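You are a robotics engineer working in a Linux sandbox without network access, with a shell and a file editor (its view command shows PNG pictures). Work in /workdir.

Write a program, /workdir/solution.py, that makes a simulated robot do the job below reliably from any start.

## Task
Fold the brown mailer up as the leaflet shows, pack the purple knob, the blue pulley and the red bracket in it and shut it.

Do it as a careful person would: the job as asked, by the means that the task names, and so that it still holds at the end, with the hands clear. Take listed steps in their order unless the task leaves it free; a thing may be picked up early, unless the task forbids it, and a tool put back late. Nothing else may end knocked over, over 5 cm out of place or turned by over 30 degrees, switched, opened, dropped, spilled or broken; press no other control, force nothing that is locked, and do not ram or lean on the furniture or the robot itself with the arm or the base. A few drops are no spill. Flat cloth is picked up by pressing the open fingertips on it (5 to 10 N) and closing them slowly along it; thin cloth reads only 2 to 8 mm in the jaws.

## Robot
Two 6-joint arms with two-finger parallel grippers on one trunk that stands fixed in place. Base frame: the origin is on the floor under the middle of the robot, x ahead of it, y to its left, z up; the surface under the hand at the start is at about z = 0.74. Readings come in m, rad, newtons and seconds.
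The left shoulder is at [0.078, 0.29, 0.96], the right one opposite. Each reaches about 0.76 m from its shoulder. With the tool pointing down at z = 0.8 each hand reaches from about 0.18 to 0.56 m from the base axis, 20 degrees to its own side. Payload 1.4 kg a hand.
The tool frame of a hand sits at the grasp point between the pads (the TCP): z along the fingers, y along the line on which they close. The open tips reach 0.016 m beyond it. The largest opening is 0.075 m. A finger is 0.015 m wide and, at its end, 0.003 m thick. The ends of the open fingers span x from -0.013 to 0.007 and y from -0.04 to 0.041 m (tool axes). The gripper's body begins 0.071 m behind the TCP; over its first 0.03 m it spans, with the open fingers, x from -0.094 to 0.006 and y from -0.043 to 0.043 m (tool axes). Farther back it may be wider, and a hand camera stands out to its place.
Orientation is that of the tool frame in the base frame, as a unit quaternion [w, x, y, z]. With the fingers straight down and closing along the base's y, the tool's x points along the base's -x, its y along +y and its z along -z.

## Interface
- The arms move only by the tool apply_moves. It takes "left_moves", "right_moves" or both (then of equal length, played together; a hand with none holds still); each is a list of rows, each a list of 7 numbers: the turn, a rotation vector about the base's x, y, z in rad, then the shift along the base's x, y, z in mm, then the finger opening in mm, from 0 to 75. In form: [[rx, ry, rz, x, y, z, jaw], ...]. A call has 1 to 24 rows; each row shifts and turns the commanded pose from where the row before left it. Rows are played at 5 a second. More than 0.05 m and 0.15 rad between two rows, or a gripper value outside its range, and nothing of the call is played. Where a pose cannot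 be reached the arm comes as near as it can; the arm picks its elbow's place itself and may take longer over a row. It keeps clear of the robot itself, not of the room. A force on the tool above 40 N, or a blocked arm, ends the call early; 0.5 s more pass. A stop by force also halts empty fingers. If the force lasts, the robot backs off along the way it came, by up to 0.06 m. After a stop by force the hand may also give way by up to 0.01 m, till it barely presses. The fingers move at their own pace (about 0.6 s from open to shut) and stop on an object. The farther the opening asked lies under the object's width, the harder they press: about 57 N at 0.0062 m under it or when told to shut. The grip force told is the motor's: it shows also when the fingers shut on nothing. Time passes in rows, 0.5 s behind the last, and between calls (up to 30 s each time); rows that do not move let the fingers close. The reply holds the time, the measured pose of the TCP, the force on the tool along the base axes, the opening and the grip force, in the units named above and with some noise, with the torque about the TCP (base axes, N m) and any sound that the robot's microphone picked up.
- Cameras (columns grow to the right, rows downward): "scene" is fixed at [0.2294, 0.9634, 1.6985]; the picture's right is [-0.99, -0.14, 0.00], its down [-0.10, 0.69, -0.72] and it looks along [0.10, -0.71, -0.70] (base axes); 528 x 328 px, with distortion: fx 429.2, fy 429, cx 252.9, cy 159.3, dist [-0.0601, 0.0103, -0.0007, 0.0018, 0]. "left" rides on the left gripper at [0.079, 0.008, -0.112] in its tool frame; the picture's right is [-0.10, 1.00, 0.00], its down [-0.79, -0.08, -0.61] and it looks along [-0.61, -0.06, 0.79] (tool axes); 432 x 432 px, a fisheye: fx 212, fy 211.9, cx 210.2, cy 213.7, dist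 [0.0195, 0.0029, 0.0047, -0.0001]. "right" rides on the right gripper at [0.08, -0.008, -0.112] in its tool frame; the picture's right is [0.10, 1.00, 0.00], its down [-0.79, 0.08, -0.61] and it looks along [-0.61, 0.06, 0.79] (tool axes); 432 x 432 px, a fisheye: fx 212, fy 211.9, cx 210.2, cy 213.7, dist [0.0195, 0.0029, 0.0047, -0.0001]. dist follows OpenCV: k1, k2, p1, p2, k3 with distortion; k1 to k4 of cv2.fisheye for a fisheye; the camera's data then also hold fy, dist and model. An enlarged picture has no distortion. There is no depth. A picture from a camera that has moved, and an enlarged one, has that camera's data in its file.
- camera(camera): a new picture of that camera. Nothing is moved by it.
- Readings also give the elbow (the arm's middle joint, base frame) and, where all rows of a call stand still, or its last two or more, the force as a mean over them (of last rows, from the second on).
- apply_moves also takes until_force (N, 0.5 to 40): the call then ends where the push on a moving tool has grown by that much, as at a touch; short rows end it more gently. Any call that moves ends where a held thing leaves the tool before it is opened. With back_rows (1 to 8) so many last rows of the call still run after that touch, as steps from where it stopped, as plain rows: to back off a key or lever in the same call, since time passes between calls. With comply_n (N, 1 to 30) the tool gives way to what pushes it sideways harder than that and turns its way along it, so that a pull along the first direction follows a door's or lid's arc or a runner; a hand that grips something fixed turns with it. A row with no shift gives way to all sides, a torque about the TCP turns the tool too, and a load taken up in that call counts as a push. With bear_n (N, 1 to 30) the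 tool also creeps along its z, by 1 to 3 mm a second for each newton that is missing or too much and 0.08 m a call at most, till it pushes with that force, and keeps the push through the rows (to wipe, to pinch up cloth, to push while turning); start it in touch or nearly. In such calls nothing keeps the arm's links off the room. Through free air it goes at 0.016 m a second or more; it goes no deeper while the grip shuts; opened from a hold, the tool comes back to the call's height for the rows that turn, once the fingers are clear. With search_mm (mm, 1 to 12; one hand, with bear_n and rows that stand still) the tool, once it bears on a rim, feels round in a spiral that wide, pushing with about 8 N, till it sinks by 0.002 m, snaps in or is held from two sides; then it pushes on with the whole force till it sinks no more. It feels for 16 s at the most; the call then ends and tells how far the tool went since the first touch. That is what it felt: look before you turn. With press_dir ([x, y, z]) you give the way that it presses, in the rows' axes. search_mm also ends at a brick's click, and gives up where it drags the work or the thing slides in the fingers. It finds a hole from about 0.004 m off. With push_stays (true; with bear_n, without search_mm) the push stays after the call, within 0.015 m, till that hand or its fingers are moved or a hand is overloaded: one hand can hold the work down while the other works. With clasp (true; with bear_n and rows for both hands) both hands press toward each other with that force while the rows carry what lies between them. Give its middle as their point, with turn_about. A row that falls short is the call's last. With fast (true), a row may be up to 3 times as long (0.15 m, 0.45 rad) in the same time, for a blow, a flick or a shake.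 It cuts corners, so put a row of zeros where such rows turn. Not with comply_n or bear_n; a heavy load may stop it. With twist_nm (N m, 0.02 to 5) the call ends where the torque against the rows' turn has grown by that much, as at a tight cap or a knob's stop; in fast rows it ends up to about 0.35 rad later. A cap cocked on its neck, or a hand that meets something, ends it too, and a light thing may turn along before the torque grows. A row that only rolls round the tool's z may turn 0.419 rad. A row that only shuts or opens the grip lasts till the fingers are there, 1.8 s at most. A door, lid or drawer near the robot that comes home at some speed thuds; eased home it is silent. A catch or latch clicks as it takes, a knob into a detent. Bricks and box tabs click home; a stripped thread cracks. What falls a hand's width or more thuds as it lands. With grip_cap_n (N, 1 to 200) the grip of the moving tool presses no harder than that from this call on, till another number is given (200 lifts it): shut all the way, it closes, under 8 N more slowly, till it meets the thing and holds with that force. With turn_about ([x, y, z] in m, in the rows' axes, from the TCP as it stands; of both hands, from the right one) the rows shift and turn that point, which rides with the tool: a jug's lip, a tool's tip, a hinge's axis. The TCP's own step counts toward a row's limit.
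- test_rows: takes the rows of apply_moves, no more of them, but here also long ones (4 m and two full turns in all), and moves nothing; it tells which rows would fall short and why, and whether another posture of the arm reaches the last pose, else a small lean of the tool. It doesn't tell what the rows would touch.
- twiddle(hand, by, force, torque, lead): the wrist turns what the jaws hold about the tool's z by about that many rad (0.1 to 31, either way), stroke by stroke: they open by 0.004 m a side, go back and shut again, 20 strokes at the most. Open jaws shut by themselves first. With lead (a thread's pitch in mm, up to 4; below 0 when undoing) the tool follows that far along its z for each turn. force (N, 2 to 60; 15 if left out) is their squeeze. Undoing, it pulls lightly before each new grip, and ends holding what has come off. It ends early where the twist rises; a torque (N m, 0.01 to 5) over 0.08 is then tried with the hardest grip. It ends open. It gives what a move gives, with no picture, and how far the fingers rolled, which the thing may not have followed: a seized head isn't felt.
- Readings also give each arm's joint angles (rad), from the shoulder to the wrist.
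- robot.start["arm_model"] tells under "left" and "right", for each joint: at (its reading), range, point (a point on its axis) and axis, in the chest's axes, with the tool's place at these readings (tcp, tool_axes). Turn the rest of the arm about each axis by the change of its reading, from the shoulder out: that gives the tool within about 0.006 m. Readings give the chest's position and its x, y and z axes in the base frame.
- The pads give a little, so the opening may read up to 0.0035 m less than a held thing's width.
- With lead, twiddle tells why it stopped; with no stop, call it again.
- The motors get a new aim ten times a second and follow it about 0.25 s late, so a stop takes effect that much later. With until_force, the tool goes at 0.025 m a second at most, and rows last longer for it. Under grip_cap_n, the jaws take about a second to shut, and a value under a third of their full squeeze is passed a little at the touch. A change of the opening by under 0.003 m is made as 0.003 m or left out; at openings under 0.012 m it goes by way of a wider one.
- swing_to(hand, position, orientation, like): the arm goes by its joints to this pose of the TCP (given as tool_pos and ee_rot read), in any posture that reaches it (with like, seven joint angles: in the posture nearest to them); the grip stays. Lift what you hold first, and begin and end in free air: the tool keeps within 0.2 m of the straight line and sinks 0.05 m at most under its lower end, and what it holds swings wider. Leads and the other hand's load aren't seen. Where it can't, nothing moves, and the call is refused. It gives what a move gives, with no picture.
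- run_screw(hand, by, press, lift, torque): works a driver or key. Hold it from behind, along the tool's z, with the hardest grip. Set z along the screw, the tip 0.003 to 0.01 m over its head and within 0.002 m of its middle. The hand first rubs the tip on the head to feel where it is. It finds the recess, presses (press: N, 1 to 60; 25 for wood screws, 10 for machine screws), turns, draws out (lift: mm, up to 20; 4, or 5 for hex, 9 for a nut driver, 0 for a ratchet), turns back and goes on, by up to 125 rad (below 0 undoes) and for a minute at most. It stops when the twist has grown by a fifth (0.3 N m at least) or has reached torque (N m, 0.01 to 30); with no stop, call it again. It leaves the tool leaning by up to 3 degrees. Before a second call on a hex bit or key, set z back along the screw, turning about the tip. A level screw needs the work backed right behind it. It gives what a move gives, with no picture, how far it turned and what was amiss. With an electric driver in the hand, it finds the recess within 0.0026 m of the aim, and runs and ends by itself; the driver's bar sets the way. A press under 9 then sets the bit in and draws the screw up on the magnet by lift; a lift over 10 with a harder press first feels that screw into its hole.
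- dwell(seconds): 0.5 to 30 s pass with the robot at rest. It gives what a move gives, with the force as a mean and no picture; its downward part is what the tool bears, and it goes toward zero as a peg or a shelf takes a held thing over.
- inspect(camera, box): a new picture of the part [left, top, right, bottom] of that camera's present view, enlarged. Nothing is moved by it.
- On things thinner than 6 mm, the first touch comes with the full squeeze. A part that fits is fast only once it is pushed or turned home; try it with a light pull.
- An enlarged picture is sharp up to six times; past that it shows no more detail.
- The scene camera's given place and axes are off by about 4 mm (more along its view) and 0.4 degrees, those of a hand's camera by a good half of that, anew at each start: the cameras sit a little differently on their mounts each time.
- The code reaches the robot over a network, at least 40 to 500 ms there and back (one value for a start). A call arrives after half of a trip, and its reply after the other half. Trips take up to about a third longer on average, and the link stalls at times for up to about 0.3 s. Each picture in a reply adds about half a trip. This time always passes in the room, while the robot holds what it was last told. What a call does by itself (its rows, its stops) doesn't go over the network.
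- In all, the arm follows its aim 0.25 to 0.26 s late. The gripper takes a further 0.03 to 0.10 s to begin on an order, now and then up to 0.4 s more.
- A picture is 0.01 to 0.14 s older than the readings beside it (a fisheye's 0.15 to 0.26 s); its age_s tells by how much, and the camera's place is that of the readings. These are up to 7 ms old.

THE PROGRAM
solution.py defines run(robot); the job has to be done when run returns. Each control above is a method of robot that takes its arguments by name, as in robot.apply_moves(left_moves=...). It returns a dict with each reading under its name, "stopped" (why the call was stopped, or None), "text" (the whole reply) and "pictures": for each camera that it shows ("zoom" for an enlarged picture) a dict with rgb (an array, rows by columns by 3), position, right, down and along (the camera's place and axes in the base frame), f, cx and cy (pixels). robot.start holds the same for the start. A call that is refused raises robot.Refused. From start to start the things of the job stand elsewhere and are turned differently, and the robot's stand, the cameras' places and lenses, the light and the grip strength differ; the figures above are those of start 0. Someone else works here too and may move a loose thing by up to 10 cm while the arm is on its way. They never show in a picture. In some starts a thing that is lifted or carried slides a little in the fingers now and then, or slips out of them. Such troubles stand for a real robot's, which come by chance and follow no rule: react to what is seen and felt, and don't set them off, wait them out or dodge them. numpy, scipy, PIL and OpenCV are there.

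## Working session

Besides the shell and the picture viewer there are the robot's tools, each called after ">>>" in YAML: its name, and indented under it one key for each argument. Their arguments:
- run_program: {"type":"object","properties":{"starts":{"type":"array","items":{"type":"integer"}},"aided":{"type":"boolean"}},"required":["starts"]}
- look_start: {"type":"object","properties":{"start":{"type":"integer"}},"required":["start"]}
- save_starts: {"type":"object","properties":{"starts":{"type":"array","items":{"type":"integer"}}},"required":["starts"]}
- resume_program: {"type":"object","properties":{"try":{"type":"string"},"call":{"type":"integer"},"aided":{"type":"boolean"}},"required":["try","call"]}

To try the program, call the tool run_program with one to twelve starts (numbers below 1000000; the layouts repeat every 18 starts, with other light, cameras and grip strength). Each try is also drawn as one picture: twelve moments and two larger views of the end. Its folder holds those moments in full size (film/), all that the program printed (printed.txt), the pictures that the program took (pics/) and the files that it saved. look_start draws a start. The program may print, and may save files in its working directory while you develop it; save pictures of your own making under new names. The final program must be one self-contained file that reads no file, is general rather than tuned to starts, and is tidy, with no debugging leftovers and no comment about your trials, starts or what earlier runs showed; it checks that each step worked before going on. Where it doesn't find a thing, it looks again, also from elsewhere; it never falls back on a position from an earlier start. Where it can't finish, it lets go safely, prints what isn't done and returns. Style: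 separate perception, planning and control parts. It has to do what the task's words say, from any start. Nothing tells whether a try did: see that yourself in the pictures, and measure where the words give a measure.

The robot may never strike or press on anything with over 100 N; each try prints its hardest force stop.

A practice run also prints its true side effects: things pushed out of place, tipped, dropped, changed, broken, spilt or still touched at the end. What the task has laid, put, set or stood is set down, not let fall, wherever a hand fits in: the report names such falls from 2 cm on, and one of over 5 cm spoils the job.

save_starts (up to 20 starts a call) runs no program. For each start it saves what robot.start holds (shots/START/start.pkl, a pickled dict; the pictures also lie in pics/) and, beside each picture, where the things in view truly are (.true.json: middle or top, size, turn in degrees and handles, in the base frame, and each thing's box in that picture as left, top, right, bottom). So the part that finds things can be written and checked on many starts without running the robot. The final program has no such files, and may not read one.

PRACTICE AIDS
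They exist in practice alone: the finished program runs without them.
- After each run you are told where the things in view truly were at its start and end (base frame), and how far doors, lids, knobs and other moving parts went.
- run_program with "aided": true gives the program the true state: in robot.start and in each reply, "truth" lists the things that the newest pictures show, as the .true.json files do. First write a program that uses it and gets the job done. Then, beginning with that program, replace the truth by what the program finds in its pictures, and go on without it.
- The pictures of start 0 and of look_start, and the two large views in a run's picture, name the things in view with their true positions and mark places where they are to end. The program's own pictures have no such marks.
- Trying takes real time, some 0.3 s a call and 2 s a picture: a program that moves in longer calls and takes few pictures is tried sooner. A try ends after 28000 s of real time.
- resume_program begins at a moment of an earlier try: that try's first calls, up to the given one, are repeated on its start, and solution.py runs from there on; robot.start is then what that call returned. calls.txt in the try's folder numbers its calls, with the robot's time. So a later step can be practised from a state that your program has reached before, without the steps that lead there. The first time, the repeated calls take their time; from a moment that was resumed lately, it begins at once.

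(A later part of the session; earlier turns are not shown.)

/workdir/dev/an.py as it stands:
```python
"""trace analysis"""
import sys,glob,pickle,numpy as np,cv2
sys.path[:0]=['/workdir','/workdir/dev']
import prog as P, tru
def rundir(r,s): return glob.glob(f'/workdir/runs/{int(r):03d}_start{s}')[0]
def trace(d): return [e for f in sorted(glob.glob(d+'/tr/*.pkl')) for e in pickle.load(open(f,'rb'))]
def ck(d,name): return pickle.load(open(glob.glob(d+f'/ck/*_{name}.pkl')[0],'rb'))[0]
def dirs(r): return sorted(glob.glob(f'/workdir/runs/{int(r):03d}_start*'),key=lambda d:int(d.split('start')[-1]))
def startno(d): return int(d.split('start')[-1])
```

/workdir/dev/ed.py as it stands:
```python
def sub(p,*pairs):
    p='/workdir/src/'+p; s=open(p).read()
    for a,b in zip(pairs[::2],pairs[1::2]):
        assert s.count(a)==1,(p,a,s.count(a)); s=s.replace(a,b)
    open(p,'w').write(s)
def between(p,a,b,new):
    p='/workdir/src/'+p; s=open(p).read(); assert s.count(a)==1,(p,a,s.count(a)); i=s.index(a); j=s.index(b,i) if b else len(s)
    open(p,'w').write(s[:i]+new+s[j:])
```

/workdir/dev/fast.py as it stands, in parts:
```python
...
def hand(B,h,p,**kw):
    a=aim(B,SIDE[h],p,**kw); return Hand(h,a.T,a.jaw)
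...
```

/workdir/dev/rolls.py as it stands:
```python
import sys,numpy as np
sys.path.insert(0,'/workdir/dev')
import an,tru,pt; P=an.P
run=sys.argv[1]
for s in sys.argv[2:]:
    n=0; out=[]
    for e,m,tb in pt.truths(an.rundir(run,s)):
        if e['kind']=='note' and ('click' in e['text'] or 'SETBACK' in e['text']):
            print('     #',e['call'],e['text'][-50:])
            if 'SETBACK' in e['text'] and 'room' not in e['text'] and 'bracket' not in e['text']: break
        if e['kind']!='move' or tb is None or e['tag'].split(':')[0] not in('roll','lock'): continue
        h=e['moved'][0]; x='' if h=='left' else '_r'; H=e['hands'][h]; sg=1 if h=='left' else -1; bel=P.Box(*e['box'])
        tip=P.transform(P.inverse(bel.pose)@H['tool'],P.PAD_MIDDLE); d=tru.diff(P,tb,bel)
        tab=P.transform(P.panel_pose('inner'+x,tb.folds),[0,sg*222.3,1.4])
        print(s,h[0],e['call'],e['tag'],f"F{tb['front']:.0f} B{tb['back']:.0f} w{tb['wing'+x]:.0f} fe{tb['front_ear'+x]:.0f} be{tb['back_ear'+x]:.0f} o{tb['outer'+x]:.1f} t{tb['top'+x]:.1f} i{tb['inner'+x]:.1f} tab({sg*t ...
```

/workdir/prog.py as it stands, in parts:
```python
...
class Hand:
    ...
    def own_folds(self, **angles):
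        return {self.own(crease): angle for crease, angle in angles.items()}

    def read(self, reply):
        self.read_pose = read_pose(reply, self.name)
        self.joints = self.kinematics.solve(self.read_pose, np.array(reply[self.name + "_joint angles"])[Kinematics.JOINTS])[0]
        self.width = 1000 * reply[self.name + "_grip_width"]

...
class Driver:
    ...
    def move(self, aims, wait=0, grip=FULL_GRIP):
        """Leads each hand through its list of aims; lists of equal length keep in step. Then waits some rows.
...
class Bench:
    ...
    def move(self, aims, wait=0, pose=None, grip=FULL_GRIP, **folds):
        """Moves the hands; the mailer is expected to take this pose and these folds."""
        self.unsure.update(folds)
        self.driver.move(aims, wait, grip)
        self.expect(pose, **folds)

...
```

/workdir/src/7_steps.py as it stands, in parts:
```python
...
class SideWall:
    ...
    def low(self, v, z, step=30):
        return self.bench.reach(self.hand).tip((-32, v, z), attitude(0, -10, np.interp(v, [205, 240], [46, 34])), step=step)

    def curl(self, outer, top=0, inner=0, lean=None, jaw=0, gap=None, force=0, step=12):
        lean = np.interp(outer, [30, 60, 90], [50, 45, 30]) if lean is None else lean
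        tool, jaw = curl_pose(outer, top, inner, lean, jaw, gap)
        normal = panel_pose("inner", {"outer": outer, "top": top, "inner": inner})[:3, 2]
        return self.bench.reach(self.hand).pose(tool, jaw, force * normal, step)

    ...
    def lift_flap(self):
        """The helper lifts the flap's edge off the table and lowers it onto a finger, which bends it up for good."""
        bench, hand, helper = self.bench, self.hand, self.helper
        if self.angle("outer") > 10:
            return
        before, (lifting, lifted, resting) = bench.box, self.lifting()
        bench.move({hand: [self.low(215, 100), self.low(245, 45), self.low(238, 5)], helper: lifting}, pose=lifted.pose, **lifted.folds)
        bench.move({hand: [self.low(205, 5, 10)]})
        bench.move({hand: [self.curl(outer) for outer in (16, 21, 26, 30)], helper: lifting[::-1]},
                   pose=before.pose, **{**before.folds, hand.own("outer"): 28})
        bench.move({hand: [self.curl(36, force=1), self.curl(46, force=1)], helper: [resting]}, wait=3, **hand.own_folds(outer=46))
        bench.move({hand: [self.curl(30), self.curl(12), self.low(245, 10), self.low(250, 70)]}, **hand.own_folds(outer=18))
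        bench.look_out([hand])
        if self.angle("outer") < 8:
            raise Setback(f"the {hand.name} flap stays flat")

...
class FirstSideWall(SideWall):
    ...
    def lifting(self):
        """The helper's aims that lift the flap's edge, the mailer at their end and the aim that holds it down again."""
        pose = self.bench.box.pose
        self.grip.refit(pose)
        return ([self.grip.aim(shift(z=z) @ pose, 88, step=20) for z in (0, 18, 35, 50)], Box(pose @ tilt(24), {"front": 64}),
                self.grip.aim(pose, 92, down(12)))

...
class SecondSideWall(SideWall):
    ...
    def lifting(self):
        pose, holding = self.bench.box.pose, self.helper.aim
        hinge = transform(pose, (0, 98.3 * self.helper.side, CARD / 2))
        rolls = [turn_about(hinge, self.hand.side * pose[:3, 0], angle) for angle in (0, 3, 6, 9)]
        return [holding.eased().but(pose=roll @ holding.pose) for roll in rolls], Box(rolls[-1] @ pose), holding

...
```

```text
truly, at the end (base frame, m): brown mailer right wall top middle [0.366, -0.06, 0.8], turned to 81.1 degrees (shut 90.0, open 0.0); brown mailer left wall top middle [0.356, 0.13, 0.8], turned to 80.5 degrees (shut 90.0, open 0.0); brown mailer right lid wing middle [0.365, -0.053, 0.776], turned to 89.0 degrees (shut 90.0, open 0.0); brown mailer left lid wing middle [0.357, 0.121, 0.776], turned to 93.0 degrees (shut 90.0, open 0.0); brown mailer right outer wall middle [0.366, -0.064, 0.771], turned to 89.6 degrees (shut 90.0, open 0.0); brown mailer right inner wall middle [0.366, -0.057, 0.772], turned to 98.1 degrees (shut 90.0, open 0.0); brown mailer left inner wall middle [0.357, 0.126, 0.772], turned to 98.7 degrees (shut 90.0, open 0.0); brown mailer left outer wall middle [0.356, 0.133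, 0.771], turned to 89.6 degrees (shut 90.0, open 0.0); brown mailer lid middle [0.362, 0.035, 0.798], turned to 90.8 degrees (shut 90.0, open 0.0); brown mailer front wall middle [0.299, 0.032, 0.77], turned to 89.3 degrees (shut 90.0, open 0.0); brown mailer tuck flap middle [0.302, 0.032, 0.77], turned to 88.7 degrees (shut 90.0, open 0.0); brown mailer back wall middle [0.422, 0.038, 0.771], turned to 91.1 degrees (shut 90.0, open 0.0); crank middle [0.406, -0.31, 0.766], turned 90.0 degrees; spool pinion middle [0.476, -0.296, 0.774], turned -90.0 degrees; crank gear middle [0.476, -0.366, 0.783], turned -90.0 degrees; red hex driver middle [0.535, 0.434, 0.818], turned -90.0 degrees
truly, parts that move: brown mailer left outer wall turns from 90 (shut) to 0 (open) degrees: 0 at the start, 0 to 90.6 on the way, 89.6 at the end; brown mailer left wall top turns from 90 (shut) to 0 (open) degrees: 0 at the start, 0 to 98.5 on the way, 80.5 at the end; brown mailer left back ear turns from 90 (shut) to 0 (open) degrees: 0 at the start, -28.8 to 162 on the way, 89.6 at the end; brown mailer left front ear turns from 90 (shut) to 0 (open) degrees: -0 at the start, -0 to 172 on the way, 89.5 at the end; brown mailer left inner wall turns from 90 (shut) to 0 (open) degrees: 0 at the start, 0 to 106.8 on the way, 98.7 at the end; brown mailer back wall turns from 90 (shut) to 0 (open) degrees: -0 at the start, -0 to 148.3 on the way, 91.1 at the end; brown mailer front wall turns from 90 (shut) to 0 (open) degrees: 0 at the start, 0 to 91.3 on the way, 89.3 at the end; brown mailer right inner wall turns from 90 (shut) to 0 (open) degrees: 0 at the start, 0 to 111 on the way, 98.1 at the end
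t 845.3 calls 467 cpu 23

start 15: the program ran to its end; ended at 184 s after 132 calls; force stops 1, the hardest at 40 N; side effects: none; picture: runs/066_start15/film.png
truly, at the start (base frame, m): brown mailer middle [0.252, 0.252, 0.741], turned -72.0 degrees; purple knob middle [0.203, 0.532, 0.75], turned 65.0 degrees; brown mailer inside top [0.256, 0.253, 0.743], turned -72.0 degrees; blue pulley middle [0.42, 0.09, 0.75], turned 65.0 degrees; red bracket middle [0.35, -0.079, 0.75], turned 15.0 degrees; brown mailer right inner wall middle [0.31, 0.069, 0.741], turned to 0.0 degrees (shut 90.0, open 0.0); brown mailer right wall top middle [0.301, 0.1, 0.741], turned to 0.0 degrees (shut 90.0, open 0.0); brown mailer right front ear middle [0.204, 0.108, 0.741], turned to -0.0 degrees (shut 90.0, open 0.0); brown mailer right outer wall middle [0.291, 0.13, 0.741], turned to 0.0 degrees (shut 90.0, open 0.0); brown mailer left back ear middle [0.3, 0.396, 0.741], turned to 0.0 degrees (shut 90.0, open 0.0); brown mailer left lid wing middle [0.391, 0.41, 0.741], turned to 0.0 degrees (shut 90.0, open 0.0); brown mailer left wall top middle [0.203, 0.404, 0.741], turned to 0.0 degrees (shut 90.0, open 0.0); brown mailer left outer wall middle [0.213, 0.373, 0.741], turned to 0.0 degrees (shut 90.0, open 0.0); mailer leaflet middle [0.479, 0.54, 0.873], turned -28.0 degrees; brown mailer right back ear middle [0.374, 0.163, 0.741], turned to 0.0 degrees (shut 90.0, open 0.0); brown mailer left inner wall middle [0.194, 0.435, 0.741], turned to 0.0 degrees (shut 90.0, open 0.0)
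truly, at the end (base frame, m): brown mailer middle [0.407, 0.168, 0.742], turned -105.0 degrees; purple knob middle [0.604, 0.29, 0.75], turned 104.0 degrees; brown mailer inside top [0.411, 0.167, 0.743], turned -105.0 degrees; blue pulley middle [0.387, 0.455, 0.75], turned 98.0 degrees; red bracket middle [0.571, -0.273, 0.75], turned -35.0 degrees; brown mailer left lid wing middle [0.569, 0.236, 0.824], turned to 0.2 degrees (shut 90.0, open 0.0); brown mailer right lid wing middle [0.512, 0.026, 0.824], turned to -1.4 degrees (shut 90.0, open 0.0); brown mailer tuck flap middle [0.574, 0.122, 0.901], turned to -1.2 degrees (shut 90.0, open 0.0); brown mailer right wall top middle [0.365, 0.014, 0.742], turned to 0.3 degrees (shut 90.0, open 0.0); brown mailer right inner wall middle [0.356, -0.017, 0.742], turned to 0.3 degrees (shut 90.0, open 0.0); brown mailer left outer wall middle [0.441, 0.291, 0.742], turned to 0.9 degrees (shut 90.0, open 0.0); brown mailer right outer wall middle [0.373, 0.045, 0.742], turned to 0.0 degrees (shut 90.0, open 0.0); brown mailer left wall top middle [0.449, 0.322, 0.743], turned to 1.3 degrees (shut 90.0, open 0.0); brown mailer left front ear middle [0.353, 0.309, 0.742], turned to 1.3 degrees (shut 90.0, open 0.0); brown mailer lid middle [0.54, 0.131, 0.823], turned to 37.9 degrees (shut 90.0, open 0.0); brown mailer left inner wall middle [0.458, 0.352, 0.744], turned to 1.3 degrees (shut 90.0, open 0.0)
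truly, parts that move: brown mailer right inner wall turns from 90 (shut) to 0 (open) degrees: 0 at the start, 0 to 0.4 on the way, 0.3 at the end; brown mailer right wall top turns from 90 (shut) to 0 (open) degrees: 0 at the start, 0 to 0.4 on the way, 0.3 at the end; brown mailer right front ear turns from 90 (shut) to 0 (open) degrees: -0 at the start, -0 to -0 on the way, -0 at the end; brown mailer right outer wall turns from 90 (shut) to 0 (open) degrees: 0 at the start, 0 to 2.8 on the way, 0 at the end; brown mailer left back ear turns from 90 (shut) to 0 (open) degrees: 0 at the start, 0 to 1.4 on the way, 1.3 at the end; brown mailer left lid wing turns from 90 (shut) to 0 (open) degrees: 0 at the start, 0 to 0.2 on the way, 0.2 at the end; brown mailer left wall top turns from 90 (shut) to 0 (open) degrees: 0 at the start, 0 to 1.3 on the way, 1.3 at the end; brown mailer left outer wall turns from 90 (shut) to 0 (open) degrees: 0 at the start, 0 to 3.9 on the way, 0.9 at the end
While folding the back wall: stopped in row 16 (left hand): the force on the tool passed its limit at 40 N (the readings are from after the stop); the commanded pose is now the measured one
While folding the back wall: the mailer does not follow the hand
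Not done: folding the back wall; folding the front wall; folding the first side; folding the second side; packing the parts; shutting the lid
t 183.3 calls 132 cpu 18

start 16: the program ran to its end; ended at 306 s after 213 calls; force stops 0; side effects: none; picture: runs/066_start16/film.png
truly, at the start (base frame, m): brown mailer middle [0.286, 0.096, 0.741], turned -111.0 degrees; purple knob middle [0.506, 0.277, 0.75], turned 40.0 degrees; brown mailer inside top [0.289, 0.095, 0.743], turned -111.0 degrees; blue pulley middle [0.436, -0.224, 0.75], turned -147.0 degrees; red bracket middle [0.216, -0.187, 0.75], turned -112.0 degrees; brown mailer left outer wall middle [0.331, 0.216, 0.741], turned to 0.0 degrees (shut 90.0, open 0.0); brown mailer left back ear middle [0.412, 0.179, 0.741], turned to 0.0 degrees (shut 90.0, open 0.0); brown mailer right back ear middle [0.326, -0.05, 0.741], turned to 0.0 degrees (shut 90.0, open 0.0); brown mailer left wall top middle [0.342, 0.246, 0.741], turned to 0.0 degrees (shut 90.0, open 0.0); brown mailer right inner wall middle [0.218, -0.083, 0.741], turned to 0.0 degrees (shut 90.0, open 0.0); brown mailer left inner wall middle [0.353, 0.276, 0.741], turned to 0.0 degrees (shut 90.0, open 0.0); brown mailer right wall top middle [0.229, -0.053, 0.741], turned to 0.0 degrees (shut 90.0, open 0.0); brown mailer back wall middle [0.371, 0.064, 0.741], turned to -0.0 degrees (shut 90.0, open 0.0); brown mailer right lid wing middle [0.417, -0.069, 0.741], turned to 0.0 degrees (shut 90.0, open 0.0); brown mailer right outer wall middle [0.241, -0.023, 0.741], turned to 0.0 degrees (shut 90.0, open 0.0); brown mailer left front ear middle [0.245, 0.242, 0.741], turned to -0.0 degrees (shut 90.0, open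 0.0)
truly, at the end (base frame, m): brown mailer middle [0.452, -0.004, 0.741], turned -83.0 degrees; purple knob middle [0.597, 0.298, 0.75], turned 41.0 degrees; brown mailer inside top [0.456, -0.004, 0.743], turned -83.0 degrees; blue pulley middle [0.516, -0.264, 0.75], turned -127.0 degrees; red bracket middle [0.308, -0.257, 0.75], turned -34.0 degrees; brown mailer left lid wing middle [0.533, 0.115, 0.856], turned to 3.1 degrees (shut 90.0, open 0.0); brown mailer left front ear middle [0.384, 0.081, 0.78], turned to 93.2 degrees (shut 90.0, open 0.0); brown mailer right lid wing middle [0.562, -0.099, 0.855], turned to 0.1 degrees (shut 90.0, open 0.0); brown mailer right front ear middle [0.39, -0.136, 0.763], turned to -0.0 degrees (shut 90.0, open 0.0); brown mailer tuck flap middle [0.573, 0.011, 0.935], turned to 0.0 degrees (shut 90.0, open 0.0); brown mailer left back ear middle [0.483, 0.095, 0.776], turned to 90.1 degrees (shut 90.0, open 0.0); brown mailer lid middle [0.548, 0.008, 0.854], turned to -0.3 degrees (shut 90.0, open 0.0); brown mailer left wall top middle [0.432, 0.154, 0.747], turned to -1.5 degrees (shut 90.0, open 0.0); brown mailer left outer wall middle [0.436, 0.122, 0.744], turned to 5.5 degrees (shut 90.0, open 0.0); brown mailer left inner wall middle [0.428, 0.185, 0.749], turned to -1.1 degrees (shut 90.0, open 0.0); brown mailer right outer wall middle [0.469, -0.131, 0.742], turned to 0.5 degrees (shut 90.0, open 0.0)
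truly, parts that move: brown mailer left outer wall turns from 90 (shut) to 0 (open) degrees: 0 at the start, -0.1 to 10.2 on the way, 5.5 at the end; brown mailer left back ear turns from 90 (shut) to 0 (open) degrees: 0 at the start, -27.8 to 152.5 on the way, 90.1 at the end; brown mailer right back ear turns from 90 (shut) to 0 (open) degrees: 0 at the start, -27.8 to 0 on the way, -9.1 at the end; brown mailer left wall top turns from 90 (shut) to 0 (open) degrees: 0 at the start, -1.5 to 3.3 on the way, -1.5 at the end; brown mailer right inner wall turns from 90 (shut) to 0 (open) degrees: 0 at the start, 0 to 0 on the way, 0 at the end; brown mailer left inner wall turns from 90 (shut) to 0 (open) degrees: 0 at the start, -1.1 to 2.9 on the way, -1.1 at the end; brown mailer right wall top turns from 90 (shut) to 0 (open) degrees: 0 at the start, 0 to 0.1 on the way, 0.1 at the end; brown mailer back wall turns from 90 (shut) to 0 (open) degrees: -0 at the start, -0 to 148 on the way, 72.9 at the end
While folding the first side: the left flap stays flat
While folding the first side: the left flap stays flat
Not done: folding the first side; folding the second side; packing the parts; shutting the lid
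t 305.1 calls 213 cpu 17

start 13: the program ran to its end; ended at 924 s after 583 calls; force stops 0; side effects: none; picture: runs/066_start13/film.png
truly, at the start (base frame, m): brown mailer middle [0.369, -0.002, 0.741], turned -97.0 degrees; purple knob middle [0.638, 0.151, 0.75], turned -125.0 degrees; brown mailer inside top [0.373, -0.003, 0.743], turned -97.0 degrees; blue pulley middle [0.572, -0.274, 0.75], turned 41.0 degrees; red bracket middle [0.464, -0.272, 0.75], turned 70.0 degrees; brown mailer left front ear middle [0.296, 0.13, 0.741], turned to -0.0 degrees (shut 90.0, open 0.0); brown mailer front wall middle [0.28, 0.009, 0.741], turned to 0.0 degrees (shut 90.0, open 0.0); bearing plate middle [0.37, -0.47, 0.744], turned -90.0 degrees; brown mailer left outer wall middle [0.385, 0.124, 0.741], turned to 0.0 degrees (shut 90.0, open 0.0); brown mailer left wall top middle [0.389, 0.157, 0.741], turned to 0.0 degrees (shut 90.0, open 0.0); brown mailer left inner wall middle [0.393, 0.188, 0.741], turned to 0.0 degrees (shut 90.0, open 0.0); spacer tube middle [0.456, -0.502, 0.763], turned -90.0 degrees; spacer tube middle [0.456, -0.45, 0.763], turned -90.0 degrees; brown mailer left back ear middle [0.473, 0.108, 0.741], turned to 0.0 degrees (shut 90.0, open 0.0); brown mailer right front ear middle [0.266, -0.113, 0.741], turned to -0.0 degrees (shut 90.0, open 0.0); brown mailer back wall middle [0.459, -0.013, 0.741], turned to -0.0 degrees (shut 90.0, open 0.0)
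truly, at the end (base frame, m): brown mailer right wall top middle [0.374, -0.146, 0.8], turned to 82.3 degrees (shut 90.0, open 0.0); brown mailer left wall top middle [0.363, 0.044, 0.8], turned to 80.4 degrees (shut 90.0, open 0.0); brown mailer right lid wing middle [0.373, -0.137, 0.776], turned to 92.9 degrees (shut 90.0, open 0.0); brown mailer left lid wing middle [0.363, 0.035, 0.776], turned to 93.5 degrees (shut 90.0, open 0.0); brown mailer right outer wall middle [0.374, -0.149, 0.771], turned to 89.6 degrees (shut 90.0, open 0.0); brown mailer right inner wall middle [0.373, -0.142, 0.772], turned to 96.9 degrees (shut 90.0, open 0.0); brown mailer left inner wall middle [0.363, 0.04, 0.772], turned to 98.8 degrees (shut 90.0, open 0.0); brown mailer left outer wall middle [0.363, 0.047, 0.771], turned to 89.6 degrees (shut 90.0, open 0.0); brown mailer lid middle [0.369, -0.051, 0.797], turned to 90.9 degrees (shut 90.0, open 0.0); brown mailer front wall middle [0.306, -0.054, 0.77], turned to 89.2 degrees (shut 90.0, open 0.0); brown mailer tuck flap middle [0.309, -0.054, 0.769], turned to 88.7 degrees (shut 90.0, open 0.0); brown mailer back wall middle [0.429, -0.048, 0.771], turned to 91.2 degrees (shut 90.0, open 0.0); crank middle [0.456, -0.36, 0.766], turned 90.0 degrees; spool pinion middle [0.526, -0.346, 0.774], turned -90.0 degrees; crank gear middle [0.526, -0.416, 0.783], turned -90.0 degrees; spacer tube middle [0.456, -0.45, 0.763], turned -90.0 degrees
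truly, parts that move: brown mailer left front ear turns from 90 (shut) to 0 (open) degrees: -0 at the start, -0.3 to 172 on the way, 89.5 at the end; brown mailer front wall turns from 90 (shut) to 0 (open) degrees: 0 at the start, 0 to 91.4 on the way, 89.2 at the end; brown mailer left outer wall turns from 90 (shut) to 0 (open) degrees: 0 at the start, 0 to 90.2 on the way, 89.6 at the end; brown mailer left wall top turns from 90 (shut) to 0 (open) degrees: 0 at the start, 0 to 98.6 on the way, 80.4 at the end; brown mailer left inner wall turns from 90 (shut) to 0 (open) degrees: 0 at the start, 0 to 113 on the way, 98.8 at the end; brown mailer left back ear turns from 90 (shut) to 0 (open) degrees: 0 at the start, -28.3 to 165 on the way, 89.6 at the end; brown mailer right front ear turns from 90 (shut) to 0 (open) degrees: -0 at the start, -0 to 164.8 on the way, 89.6 at the end; brown mailer back wall turns from 90 (shut) to 0 (open) degrees: -0 at the start, -0 to 148.2 on the way, 91.2 at the end
While folding the first side: the tabs of the right wall did not click
While folding the second side: the tabs of the left wall did not click
t 922.9 calls 583 cpu 47

start 0: the program ran to its end; ended at 347 s after 258 calls; force stops 0; side effects: none; picture: runs/066_start0/film.png
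truly, at the start (base frame, m): brown mailer middle [0.273, 0.05, 0.741], turned -111.0 degrees; purple knob middle [0.479, 0.291, 0.75], turned 9.0 degrees; brown mailer inside top [0.277, 0.049, 0.743], turned -111.0 degrees; blue pulley middle [0.318, -0.201, 0.75], turned -165.0 degrees; red bracket middle [0.453, -0.226, 0.75], turned -50.0 degrees; brown mailer right back ear middle [0.311, -0.096, 0.741], turned to 0.0 degrees (shut 90.0, open 0.0); brown mailer right lid wing middle [0.402, -0.117, 0.741], turned to 0.0 degrees (shut 90.0, open 0.0); brown mailer right outer wall middle [0.227, -0.068, 0.741], turned to 0.0 degrees (shut 90.0, open 0.0); brown mailer right wall top middle [0.215, -0.098, 0.741], turned to 0.0 degrees (shut 90.0, open 0.0); brown mailer right inner wall middle [0.203, -0.128, 0.741], turned to 0.0 degrees (shut 90.0, open 0.0); brown mailer back wall middle [0.358, 0.017, 0.741], turned to -0.0 degrees (shut 90.0, open 0.0); brown mailer lid middle [0.44, -0.015, 0.741], turned to -0.0 degrees (shut 90.0, open 0.0); crank middle [0.356, -0.31, 0.766], turned 90.0 degrees; brown mailer left outer wall middle [0.32, 0.169, 0.741], turned to 0.0 degrees (shut 90.0, open 0.0); spool pinion middle [0.426, -0.296, 0.774], turned -90.0 degrees; brown mailer right front ear middle [0.145, -0.031, 0.741], turned to -0.0 degrees (shut 90.0, open 0.0)
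truly, at the end (base frame, m): brown mailer middle [0.438, -0.011, 0.741], turned -88.0 degrees; purple knob middle [0.573, 0.294, 0.75], turned -10.0 degrees; brown mailer inside top [0.442, -0.011, 0.743], turned -88.0 degrees; blue pulley middle [0.514, -0.289, 0.75], turned 176.0 degrees; red bracket middle [0.306, -0.263, 0.75], turned -36.0 degrees; brown mailer left lid wing middle [0.506, 0.099, 0.86], turned to 4.4 degrees (shut 90.0, open 0.0); brown mailer right lid wing middle [0.514, -0.118, 0.86], turned to 0.1 degrees (shut 90.0, open 0.0); brown mailer left inner wall middle [0.435, 0.097, 0.807], turned to 56.3 degrees (shut 90.0, open 0.0); brown mailer tuck flap middle [0.519, -0.009, 0.944], turned to 0.0 degrees (shut 90.0, open 0.0); brown mailer left wall top middle [0.434, 0.123, 0.79], turned to 44.2 degrees (shut 90.0, open 0.0); brown mailer left front ear middle [0.378, 0.084, 0.78], turned to 85.2 degrees (shut 90.0, open 0.0); brown mailer right front ear middle [0.363, -0.136, 0.764], turned to 0.6 degrees (shut 90.0, open 0.0); brown mailer lid middle [0.511, -0.009, 0.859], turned to -0.1 degrees (shut 90.0, open 0.0); brown mailer left outer wall middle [0.435, 0.105, 0.764], turned to 51.3 degrees (shut 90.0, open 0.0); brown mailer left back ear middle [0.472, 0.085, 0.772], turned to 89.6 degrees (shut 90.0, open 0.0); brown mailer right outer wall middle [0.442, -0.139, 0.742], turned to 0.2 degrees (shut 90.0, open 0.0)
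truly, parts that move: brown mailer right back ear turns from 90 (shut) to 0 (open) degrees: 0 at the start, -26.9 to 0 on the way, -8.5 at the end; brown mailer right lid wing turns from 90 (shut) to 0 (open) degrees: 0 at the start, 0 to 0.1 on the way, 0.1 at the end; brown mailer right outer wall turns from 90 (shut) to 0 (open) degrees: 0 at the start, 0 to 1.1 on the way, 0.2 at the end; brown mailer right wall top turns from 90 (shut) to 0 (open) degrees: 0 at the start, 0 to 0.1 on the way, 0.1 at the end; brown mailer right inner wall turns from 90 (shut) to 0 (open) degrees: 0 at the start, 0 to 0.1 on the way, 0.1 at the end; brown mailer back wall turns from 90 (shut) to 0 (open) degrees: -0 at the start, -0 to 147.2 on the way, 86.4 at the end; brown mailer lid turns from 90 (shut) to 0 (open) degrees: -0 at the start, -4.3 to 4.3 on the way, -0.1 at the end; brown mailer left outer wall turns from 90 (shut) to 0 (open) degrees: 0 at the start, -0.2 to 90.1 on the way, 51.3 at the end
While folding the first side: the left flap stays flat
While folding the first side: the tabs of the left wall did not click
Not done: folding the first side; folding the second side; packing the parts; shutting the lid
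t 346.8 calls 258 cpu 18

start 5: the program ran to its end; ended at 321 s after 213 calls; force stops 0; side effects: none; picture: runs/066_start5/film.png
truly, at the start (base frame, m): brown mailer middle [0.279, -0.103, 0.741], turned -83.0 degrees; purple knob middle [0.529, 0.101, 0.75], turned -85.0 degrees; brown mailer inside top [0.283, -0.102, 0.743], turned -83.0 degrees; blue pulley middle [0.413, -0.35, 0.75], turned 91.0 degrees; red bracket middle [0.512, -0.269, 0.75], turned 156.0 degrees; brown mailer left outer wall middle [0.264, 0.024, 0.741], turned to 0.0 degrees (shut 90.0, open 0.0); brown mailer left wall top middle [0.26, 0.056, 0.741], turned to 0.0 degrees (shut 90.0, open 0.0); brown mailer right inner wall middle [0.301, -0.293, 0.741], turned to 0.0 degrees (shut 90.0, open 0.0); brown mailer right wall top middle [0.297, -0.261, 0.741], turned to 0.0 degrees (shut 90.0, open 0.0); brown mailer left back ear middle [0.353, 0.029, 0.741], turned to 0.0 degrees (shut 90.0, open 0.0); brown mailer left inner wall middle [0.256, 0.088, 0.741], turned to 0.0 degrees (shut 90.0, open 0.0); brown mailer right outer wall middle [0.294, -0.229, 0.741], turned to 0.0 degrees (shut 90.0, open 0.0); brown mailer right back ear middle [0.382, -0.214, 0.741], turned to 0.0 degrees (shut 90.0, open 0.0); brown mailer left front ear middle [0.176, 0.008, 0.741], turned to -0.0 degrees (shut 90.0, open 0.0); brown mailer back wall middle [0.369, -0.092, 0.741], turned to -0.0 degrees (shut 90.0, open 0.0); brown mailer front wall middle [0.189, -0.113, 0.741], turned to 0.0 degrees (shut 90.0, open 0.0)
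truly, at the end (base frame, m): brown mailer middle [0.449, -0.029, 0.741], turned -91.0 degrees; purple knob middle [0.584, 0.134, 0.75], turned -86.0 degrees; brown mailer inside top [0.453, -0.029, 0.743], turned -91.0 degrees; blue pulley middle [0.474, -0.388, 0.75], turned 32.0 degrees; red bracket middle [0.579, -0.28, 0.75], turned -138.0 degrees; brown mailer right lid wing middle [0.542, -0.139, 0.856], turned to 0.2 degrees (shut 90.0, open 0.0); brown mailer right front ear middle [0.39, -0.121, 0.78], turned to 92.3 degrees (shut 90.0, open 0.0); brown mailer left lid wing middle [0.547, 0.078, 0.856], turned to 0.0 degrees (shut 90.0, open 0.0); brown mailer left front ear middle [0.373, 0.095, 0.763], turned to 0.6 degrees (shut 90.0, open 0.0); brown mailer tuck flap middle [0.569, -0.031, 0.936], turned to 0.0 degrees (shut 90.0, open 0.0); brown mailer right back ear middle [0.49, -0.123, 0.776], turned to 92.7 degrees (shut 90.0, open 0.0); brown mailer right wall top middle [0.445, -0.188, 0.746], turned to -1.4 degrees (shut 90.0, open 0.0); brown mailer lid middle [0.545, -0.031, 0.854], turned to -0.4 degrees (shut 90.0, open 0.0); brown mailer right outer wall middle [0.446, -0.156, 0.744], turned to 4.7 degrees (shut 90.0, open 0.0); brown mailer right inner wall middle [0.445, -0.22, 0.748], turned to -1.0 degrees (shut 90.0, open 0.0); brown mailer left outer wall middle [0.452, 0.099, 0.742], turned to 0.5 degrees (shut 90.0, open 0.0)
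truly, parts that move: brown mailer left outer wall turns from 90 (shut) to 0 (open) degrees: 0 at the start, 0 to 2.3 on the way, 0.5 at the end; brown mailer left wall top turns from 90 (shut) to 0 (open) degrees: 0 at the start, 0 to 0.3 on the way, 0.3 at the end; brown mailer right inner wall turns from 90 (shut) to 0 (open) degrees: 0 at the start, -1.1 to 2.2 on the way, -1 at the end; brown mailer right wall top turns from 90 (shut) to 0 (open) degrees: 0 at the start, -1.5 to 2.6 on the way, -1.4 at the end; brown mailer left back ear turns from 90 (shut) to 0 (open) degrees: 0 at the start, -26.3 to 0 on the way, -8.3 at the end; brown mailer left inner wall turns from 90 (shut) to 0 (open) degrees: 0 at the start, 0 to 0.1 on the way, 0.1 at the end; brown mailer right outer wall turns from 90 (shut) to 0 (open) degrees: 0 at the start, -0.3 to 8.5 on the way, 4.7 at the end; brown mailer right back ear turns from 90 (shut) to 0 (open) degrees: 0 at the start, -26.3 to 156.7 on the way, 92.7 at the end
While folding the first side: the right flap stays flat
While folding the first side: the right flap stays flat
Not done: folding the first side; folding the second side; packing the parts; shutting the lid
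t 319.9 calls 213 cpu 16

start 27: the program ran to its end; ended at 356 s after 210 calls; force stops 0; side effects: none; picture: runs/066_start27/film.png
truly, at the start (base frame, m): brown mailer middle [0.329, 0.055, 0.741], turned -113.0 degrees; purple knob middle [0.509, 0.237, 0.75], turned 167.0 degrees; brown mailer inside top [0.333, 0.053, 0.743], turned -113.0 degrees; blue pulley middle [0.555, -0.232, 0.75], turned -51.0 degrees; red bracket middle [0.389, -0.202, 0.75], turned 54.0 degrees; brown mailer right inner wall middle [0.253, -0.121, 0.741], turned to 0.0 degrees (shut 90.0, open 0.0); brown mailer right wall top middle [0.266, -0.092, 0.741], turned to 0.0 degrees (shut 90.0, open 0.0); brown mailer right outer wall middle [0.279, -0.062, 0.741], turned to 0.0 degrees (shut 90.0, open 0.0); brown mailer front wall middle [0.246, 0.091, 0.741], turned to 0.0 degrees (shut 90.0, open 0.0); brown mailer right back ear middle [0.363, -0.092, 0.741], turned to 0.0 degrees (shut 90.0, open 0.0); brown mailer left front ear middle [0.295, 0.203, 0.741], turned to -0.0 degrees (shut 90.0, open 0.0); brown mailer right front ear middle [0.199, -0.022, 0.741], turned to -0.0 degrees (shut 90.0, open 0.0); brown mailer right lid wing middle [0.452, -0.116, 0.741], turned to 0.0 degrees (shut 90.0, open 0.0); brown mailer left outer wall middle [0.38, 0.172, 0.741], turned to 0.0 degrees (shut 90.0, open 0.0); crank middle [0.406, -0.31, 0.766], turned 90.0 degrees; brown mailer back wall middle [0.412, 0.019, 0.741], turned to -0.0 degrees (shut 90.0, open 0.0)
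truly, at the end (base frame, m): brown mailer middle [0.444, -0.018, 0.741], turned -87.0 degrees; purple knob middle [0.574, 0.282, 0.75], turned -172.0 degrees; brown mailer inside top [0.448, -0.017, 0.743], turned -87.0 degrees; blue pulley middle [0.555, -0.232, 0.75], turned -51.0 degrees; red bracket middle [0.329, -0.283, 0.75], turned -36.0 degrees; brown mailer left front ear middle [0.381, 0.071, 0.78], turned to 96.5 degrees (shut 90.0, open 0.0); brown mailer right lid wing middle [0.554, -0.12, 0.853], turned to 0.1 degrees (shut 90.0, open 0.0); brown mailer left lid wing middle [0.541, 0.096, 0.853], turned to 1.3 degrees (shut 90.0, open 0.0); brown mailer right front ear middle [0.372, -0.144, 0.763], turned to -0.1 degrees (shut 90.0, open 0.0); brown mailer left back ear middle [0.484, 0.078, 0.777], turned to 93.8 degrees (shut 90.0, open 0.0); brown mailer tuck flap middle [0.578, -0.01, 0.931], turned to 0.0 degrees (shut 90.0, open 0.0); brown mailer left wall top middle [0.435, 0.142, 0.747], turned to -1.3 degrees (shut 90.0, open 0.0); brown mailer right outer wall middle [0.451, -0.145, 0.742], turned to 0.3 degrees (shut 90.0, open 0.0); brown mailer left outer wall middle [0.437, 0.11, 0.744], turned to 5.7 degrees (shut 90.0, open 0.0); brown mailer left inner wall middle [0.433, 0.173, 0.749], turned to -1.0 degrees (shut 90.0, open 0.0); brown mailer right wall top middle [0.452, -0.177, 0.742], turned to 0.1 degrees (shut 90.0, open 0.0)
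truly, parts that move: brown mailer right inner wall turns from 90 (shut) to 0 (open) degrees: 0 at the start, 0 to 0 on the way, 0 at the end; brown mailer right wall top turns from 90 (shut) to 0 (open) degrees: 0 at the start, 0 to 0.1 on the way, 0.1 at the end; brown mailer right outer wall turns from 90 (shut) to 0 (open) degrees: 0 at the start, 0 to 0.9 on the way, 0.3 at the end; brown mailer front wall turns from 90 (shut) to 0 (open) degrees: 0 at the start, 0 to 90 on the way, 51.3 at the end; brown mailer right back ear turns from 90 (shut) to 0 (open) degrees: 0 at the start, -25.2 to 0.1 on the way, -7.8 at the end; brown mailer left front ear turns from 90 (shut) to 0 (open) degrees: -0 at the start, -0 to 169 on the way, 96.5 at the end; brown mailer right front ear turns from 90 (shut) to 0 (open) degrees: -0 at the start, -0.1 to 0.1 on the way, -0.1 at the end; brown mailer right lid wing turns from 90 (shut) to 0 (open) degrees: 0 at the start, 0 to 0.1 on the way, 0.1 at the end
While folding the first side: the left flap stays flat
While folding the first side: the left flap stays flat
Not done: folding the first side; folding the second side; packing the parts; shutting the lid
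t 354.7 calls 210 cpu 16
```

```bash
cd /workdir; python3 dev/pt.py 66 7 120 215 o,F | cut -c1-170 | sed -n '/hold_mailer/,$p' | head -24; echo; python3 dev/pt.py 66 14 100 215 oR,F | cut -c1-170 | grep -A8 'lift_flap:1740' | head -9
```

```text
139 182s hold_mailer:1818 T(403,-102,1) d[8,-2,0,0,0,1] F88 o1 |L e-1,0,0 r0 w30.0 |R e4,-2,-4 r2 w2.2
140 182s LOOK hold_mailer:1818 T(403,-102,1) d[8,1,0,0,0,0] F88/82 o1 fit 176 0.95
142 184s hold_mailer:1823 T(403,-102,1) d[8,1,0,0,0,0] F88 o1 |R e0,0,-1 r0 w2.2
144 188s fold_ear:1708 T(403,-102,1) d[8,1,0,0,0,0] F88 o1 |L e-3,2,-1 r1 w0.0 |R e0,0,-1 r0 w2.0
146 192s fold_ear:1709 T(404,-102,1) d[8,1,0,0,0,0] F88 o1 fe162/152 |L e-4,2,-2 r1 w0.0 |R e0,0,-1 r0 w2.0
149 196s fold_ear:1711 T(404,-102,1) d[8,1,0,0,0,0] F88 o1 fe92 |L e-4,2,-3 r1 w0.0 |R e0,0,-1 r0 w2.0
151 200s fold_ear:1708 T(404,-102,1) d[8,1,0,0,0,0] F88 o1 |L e0,-1,1 r0 w0.0 |R e0,0,-1 r1 w2.0
153 205s fold_ear:1709 T(404,-102,1) d[8,1,0,0,0,0] F87 B72/86 o-0 be148/160 |L e5,0,4 r1 w0.0 |R e0,0,-1 r1 w2.0
156 214s fold_ear:1711 T(404,-102,1) d[8,1,0,0,0,0] F87 o-0 be88 |L e-2,2,-1 r0 w0.0 |R e0,0,-1 r1 w2.0
158 219s fold_ears:1722 T(404,-102,1) d[8,1,0,0,0,0] F87 o-0 |L e0,1,1 r0 w0.0 |R e0,0,-1 r1 w2.0
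159 219s LOOK fold_ears:1722 T(404,-102,1) d[9,-1,0,0,0,0] F87 o-0 fit 178 0.92
161 224s lift_flap:1745 T(401,-102,1) d[1,-1,2,0,0,0] F63 o0 beR-7/-16 |L e-4,-1,-3 r1 w0.0 |R e2,1,4 r1 w2.2
163 226s lift_flap:1746 T(402,-106,1) d[1,-4,2,-1,-1,0] F64 o5/0 |L e2,7,-5 r2 w0.0 |R e2,-1,3 r1 w2.0
165 228s lift_flap:1747 T(414,-103,0) d[19,-2,1,0,0,-1] F85 o4/28 |L e-1,2,-3 r1 w0.0 |R e8,1,2 r2 w2.2
167 230s lift_flap:1749 T(413,-103,0) d[18,-2,0,0,0,-1] F90/85 o4/46 |L e0,-3,4 r1 w0.0 |R e8,1,1 r2 w2.2
169 233s lift_flap:1750 T(413,-103,0) d[18,-2,0,0,0,0] F90/85 o4/18 |L e1,1,0 r0 w0.0 |R e8,1,1 r2 w2.2
171 236s lift_flap:1751 T(413,-103,0) d[18,-2,0,0,0,0] F90/85 o4/18 |L e0,0,1 r0 w0.0 |R e8,1,1 r2 w2.2
172 236s LOOK lift_flap:1751 T(413,-103,0) d[7,0,0,0,0,0] F90/87 o4 fit 175 0.96
   # 172 SETBACK Setback('the left flap stays flat')
174 240s withdraw:1390 T(413,-103,0) d[7,0,0,0,0,1] F90/87 o4 |L e0,0,2 r0 w30.0
176 247s withdraw:1390 T(425,-102,2) d[18,1,0,0,0,2] F52/87 o4 beR-10 |R e0,-1,1 r0 w30.5
178 249s recover:2214 T(425,-102,2) d[18,1,0,0,0,2] F53/87 o4 |L e0,0,0 r0 w30.0 |R e1,-1,1 r1 w30.5
180 249s LOOK recover:2214 T(425,-102,2) d[9,0,0,0,0,0] F53 o4 fit 274 0.91
182 252s hold_mailer:1818 T(425,-102,2) d[9,0,0,0,0,0] F53 o4 |L e0,0,-2 r1 w30.0
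```

```bash
cd /workdir; python3 - <<'E'
import sys; sys.path.insert(0,'/workdir/dev')
from ed import *
sub('7_steps.py','''        before, (lifting, lifted, resting) = bench.box, self.lifting()
''','''        before, (lifting, lifted, resting) = bench.box, self.lifting()
        under, curls = self.low(205, 5, 10), [self.curl(outer) for outer in (16, 21, 26, 30)]
''','''        bench.move({hand: [self.low(205, 5, 10)]})
        bench.move({hand: [self.curl(outer) for outer in (16, 21, 26, 30)], helper: lifting[::-1]},
                   pose=before.pose, **{**before.folds, hand.own("outer"): 28})
''','''        bench.move({hand: [under]})
        bench.move({hand: curls, helper: lifting[-2::-1] + [resting]}, pose=before.pose, **{**before.folds, hand.own("outer"): 28})
''','''        bench.move({hand: [self.curl(36, force=1), self.curl(46, force=1)], helper: [resting]}, wait=3, **hand.own_folds(outer=46))
''','''        bench.move({hand: [self.curl(36, force=1), self.curl(46, force=1)]}, wait=3, **hand.own_folds(outer=46))
''')
s=open('/workdir/dev/rolls.py').read().replace("not in('roll','lock')","not in('roll','lock','seat_tabs')").replace("""            if 'SETBACK' in e['text'] and 'room' not in e['text'] and 'bracket' not in e['text']: break\n""","")
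open('/workdir/dev/rolls.py','w').write(s)
E
python3 dev/rolls.py 66 13 | cut -c1-150 | grep -v 'lock:18.[0-9] .*tip(.*,8[0-9])'
```

```text
13 r 214 roll:1760 F90 B87 w0 fe94 be90 o15.2 t2.6 i2.2 tab(216.4,38.9) tip(-20,212,30) dv-8 w0.0
13 r 216 roll:1761 F90 B87 w0 fe94 be90 o83.1 t7.1 i6.3 tab(98.5,124.6) tip(-23,102,110) dv-8 w0.0
13 r 218 roll:1767 F90 B87 w0 fe94 be90 o90.2 t82.4 i12.0 tab(32.4,55.6) tip(-21,77,50) dv-8 w64.8
13 r 220 roll:1768 F90 B87 w0 fe90 be90 o88.7 t98.1 i51.9 tab(62.3,8.0) tip(-21,83,28) dv-8 w30.1
13 r 222 seat_tabs:1775 F90 B87 w0 fe90 be90 o88.9 t98.1 i57.9 tab(67.7,5.0) tip(-20,81,6) dv-8 w34.1
13 r 224 seat_tabs:1776 F90 B87 w0 fe90 be90 o90.0 t70.0 i110.1 tab(92.2,2.5) tip(-21,93,7) dv-8 w8.7
13 r 226 seat_tabs:1781 F90 B87 w0 fe90 be90 o90.0 t70.1 i110.0 tab(92.2,2.4) tip(-21,94,6) dv-8 w8.7
13 r 228 seat_tabs:1781 F90 B87 w0 fe90 be90 o90.0 t70.1 i110.0 tab(92.2,2.4) tip(-21,94,7) dv-8 w8.7
13 r 230 seat_tabs:1781 F90 B87 w0 fe90 be90 o90.0 t70.1 i110.0 tab(92.2,2.4) tip(-21,94,7) dv-8 w8.7
13 r 232 seat_tabs:1787 F90 B87 w0 fe90 be90 o89.8 t69.4 i109.1 tab(90.6,2.6) tip(-22,96,7) dv-8 w30.1
13 r 234 seat_tabs:1788 F90 B87 w0 fe90 be90 o89.9 t69.5 i109.0 tab(90.6,2.5) tip(-26,96,77) dv-8 w30.1
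13 r 236 lock:1801 F90 B87 w0 fe90 be90 o89.8 t70.0 i108.3 tab(90.3,2.5) tip(-9,96,62) dv-8 w0.0
13 r 240 lock:1801 F90 B87 w0 fe90 be90 o89.8 t70.1 i108.0 tab(90.1,2.5) tip(-33,96,62) dv-8 w0.0
13 r 244 lock:1801 F90 B87 w0 fe90 be90 o89.8 t70.2 i107.6 tab(89.8,2.5) tip(9,96,62) dv-8 w0.0
     # 246 etback('the tabs of the right wall did not click')
13 r 267 seat_tabs:1775 F91 B87 w0 fe90 be90 o89.7 t69.7 i107.3 tab(89.0,2.6) tip(-24,87,6) dv-9 w33.8
13 r 269 seat_tabs:1776 F91 B86 w0 fe90 be90 o90.1 t67.9 i112.2 tab(92.3,2.7) tip(-22,91,7) dv-9 w8.4
13 r 271 seat_tabs:1781 F91 B86 w0 fe90 be90 o90.1 t67.9 i112.1 tab(92.2,2.7) tip(-22,92,7) dv-9 w9.0
13 r 273 seat_tabs:1781 F91 B86 w0 fe90 be90 o90.1 t68.2 i111.8 tab(92.2,2.6) tip(-22,92,7) dv-9 w9.0
13 r 275 seat_tabs:1781 F91 B86 w0 fe90 be90 o90.0 t69.3 i110.7 tab(92.1,2.5) tip(-22,92,6) dv-9 w9.3
13 r 277 seat_tabs:1787 F91 B86 w0 fe90 be90 o89.7 t74.1 i104.9 tab(90.9,2.1) tip(-23,99,7) dv-9 w29.8
13 r 279 seat_tabs:1788 F91 B86 w0 fe90 be90 o89.7 t74.8 i104.3 tab(91.0,2.0) tip(-25,97,78) dv-9 w29.8
     # 281 apply_moves stop None heard click, click 
13 r 281 lock:1801 F91 B88 w0 fe90 be90 o89.7 t80.4 i98.8 tab(91.0,1.3) tip(-9,97,61) dv-9 w0.0
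13 l 327 roll:1760 F90 B88 w0 fe98 be98 o20.1 t2.1 i1.8 tab(213.1,48.0) tip(-28,201,32) dv5 w0.0
13 l 329 roll:1761 F90 B88 w0 fe98 be98 o84.4 t6.8 i5.9 tab(96.5,124.7) tip(-24,102,106) dv5 w0.0
13 l 331 roll:1767 F90 B88 w0 fe98 be98 o90.2 t83.7 i11.8 tab(32.5,54.3) tip(-24,81,49) dv4 w64.8
13 l 333 roll:1768 F90 B89 w0 fe92 be92 o89.4 t98.2 i51.9 tab(62.3,7.5) tip(-23,86,27) dv4 w30.1
13 l 335 seat_tabs:1775 F90 B89 w0 fe92 be92 o89.9 t98.6 i57.2 tab(67.5,4.5) tip(-24,83,4) dv4 w34.1
13 l 337 seat_tabs:1776 F90 B89 w0 fe90 be90 o90.1 t68.2 i111.9 tab(92.3,2.6) tip(-21,94,7) dv1 w8.4
13 l 339 seat_tabs:1781 F90 B89 w0 fe90 be90 o90.1 t68.2 i111.8 tab(92.2,2.6) tip(-23,93,5) dv1 w9.0
13 l 341 seat_tabs:1781 F90 B89 w0 fe90 be90 o90.1 t68.4 i111.6 tab(92.2,2.6) tip(-23,93,5) dv1 w9.0
13 l 343 seat_tabs:1781 F90 B89 w0 fe90 be90 o90.0 t69.0 i111.0 tab(92.1,2.6) tip(-23,93,5) dv1 w9.3
13 l 345 seat_tabs:1787 F90 B90 w0 fe90 be90 o89.8 t69.6 i107.9 tab(89.5,2.6) tip(-22,99,7) dv1 w30.4
13 l 347 seat_tabs:1788 F90 B90 w0 fe90 be90 o89.8 t69.7 i107.8 tab(89.5,2.6) tip(-28,96,75) dv1 w30.4
13 l 349 lock:1801 F90 B90 w0 fe90 be90 o89.7 t70.5 i106.7 tab(89.2,2.5) tip(-14,95,57) dv1 w0.0
13 l 353 lock:1801 F90 B90 w0 fe90 be90 o89.7 t70.4 i106.5 tab(88.9,2.6) tip(-38,96,57) dv1 w0.0
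13 l 357 lock:1801 F90 B90 w0 fe90 be90 o89.7 t70.4 i106.2 tab(88.6,2.6) tip(-0,97,56) dv1 w0.0
     # 359 Setback('the tabs of the left wall did not click')
13 l 381 seat_tabs:1775 F90 B89 w0 fe90 be90 o89.6 t69.7 i106.2 tab(87.9,2.7) tip(-26,85,4) dv4 w33.5
13 l 383 seat_tabs:1776 F90 B90 w0 fe90 be90 o90.1 t67.0 i113.0 tab(92.2,2.8) tip(-22,95,7) dv2 w8.4
13 l 385 seat_tabs:1781 F90 B89 w0 fe90 be90 o90.1 t67.0 i112.9 tab(92.1,2.8) tip(-24,95,5) dv2 w9.0
13 l 387 seat_tabs:1781 F90 B89 w0 fe90 be90 o90.1 t67.2 i112.8 tab(92.2,2.7) tip(-24,95,5) dv2 w9.0
13 l 389 seat_tabs:1781 F90 B89 w0 fe90 be90 o90.0 t70.3 i109.8 tab(92.2,2.4) tip(-24,95,5) dv2 w9.3
13 l 391 seat_tabs:1787 F90 B89 w0 fe90 be90 o89.8 t73.8 i105.2 tab(90.9,2.1) tip(-24,100,7) dv2 w29.8
13 l 393 seat_tabs:1788 F90 B89 w0 fe90 be90 o89.7 t74.2 i104.8 tab(90.9,2.0) tip(-27,96,74) dv2 w29.8
     # 395 apply_moves stop None heard click, click 
13 l 395 lock:1801 F90 B89 w0 fe90 be90 o89.6 t80.4 i98.8 tab(91.0,1.4) tip(-12,96,57) dv2 w0.0
```

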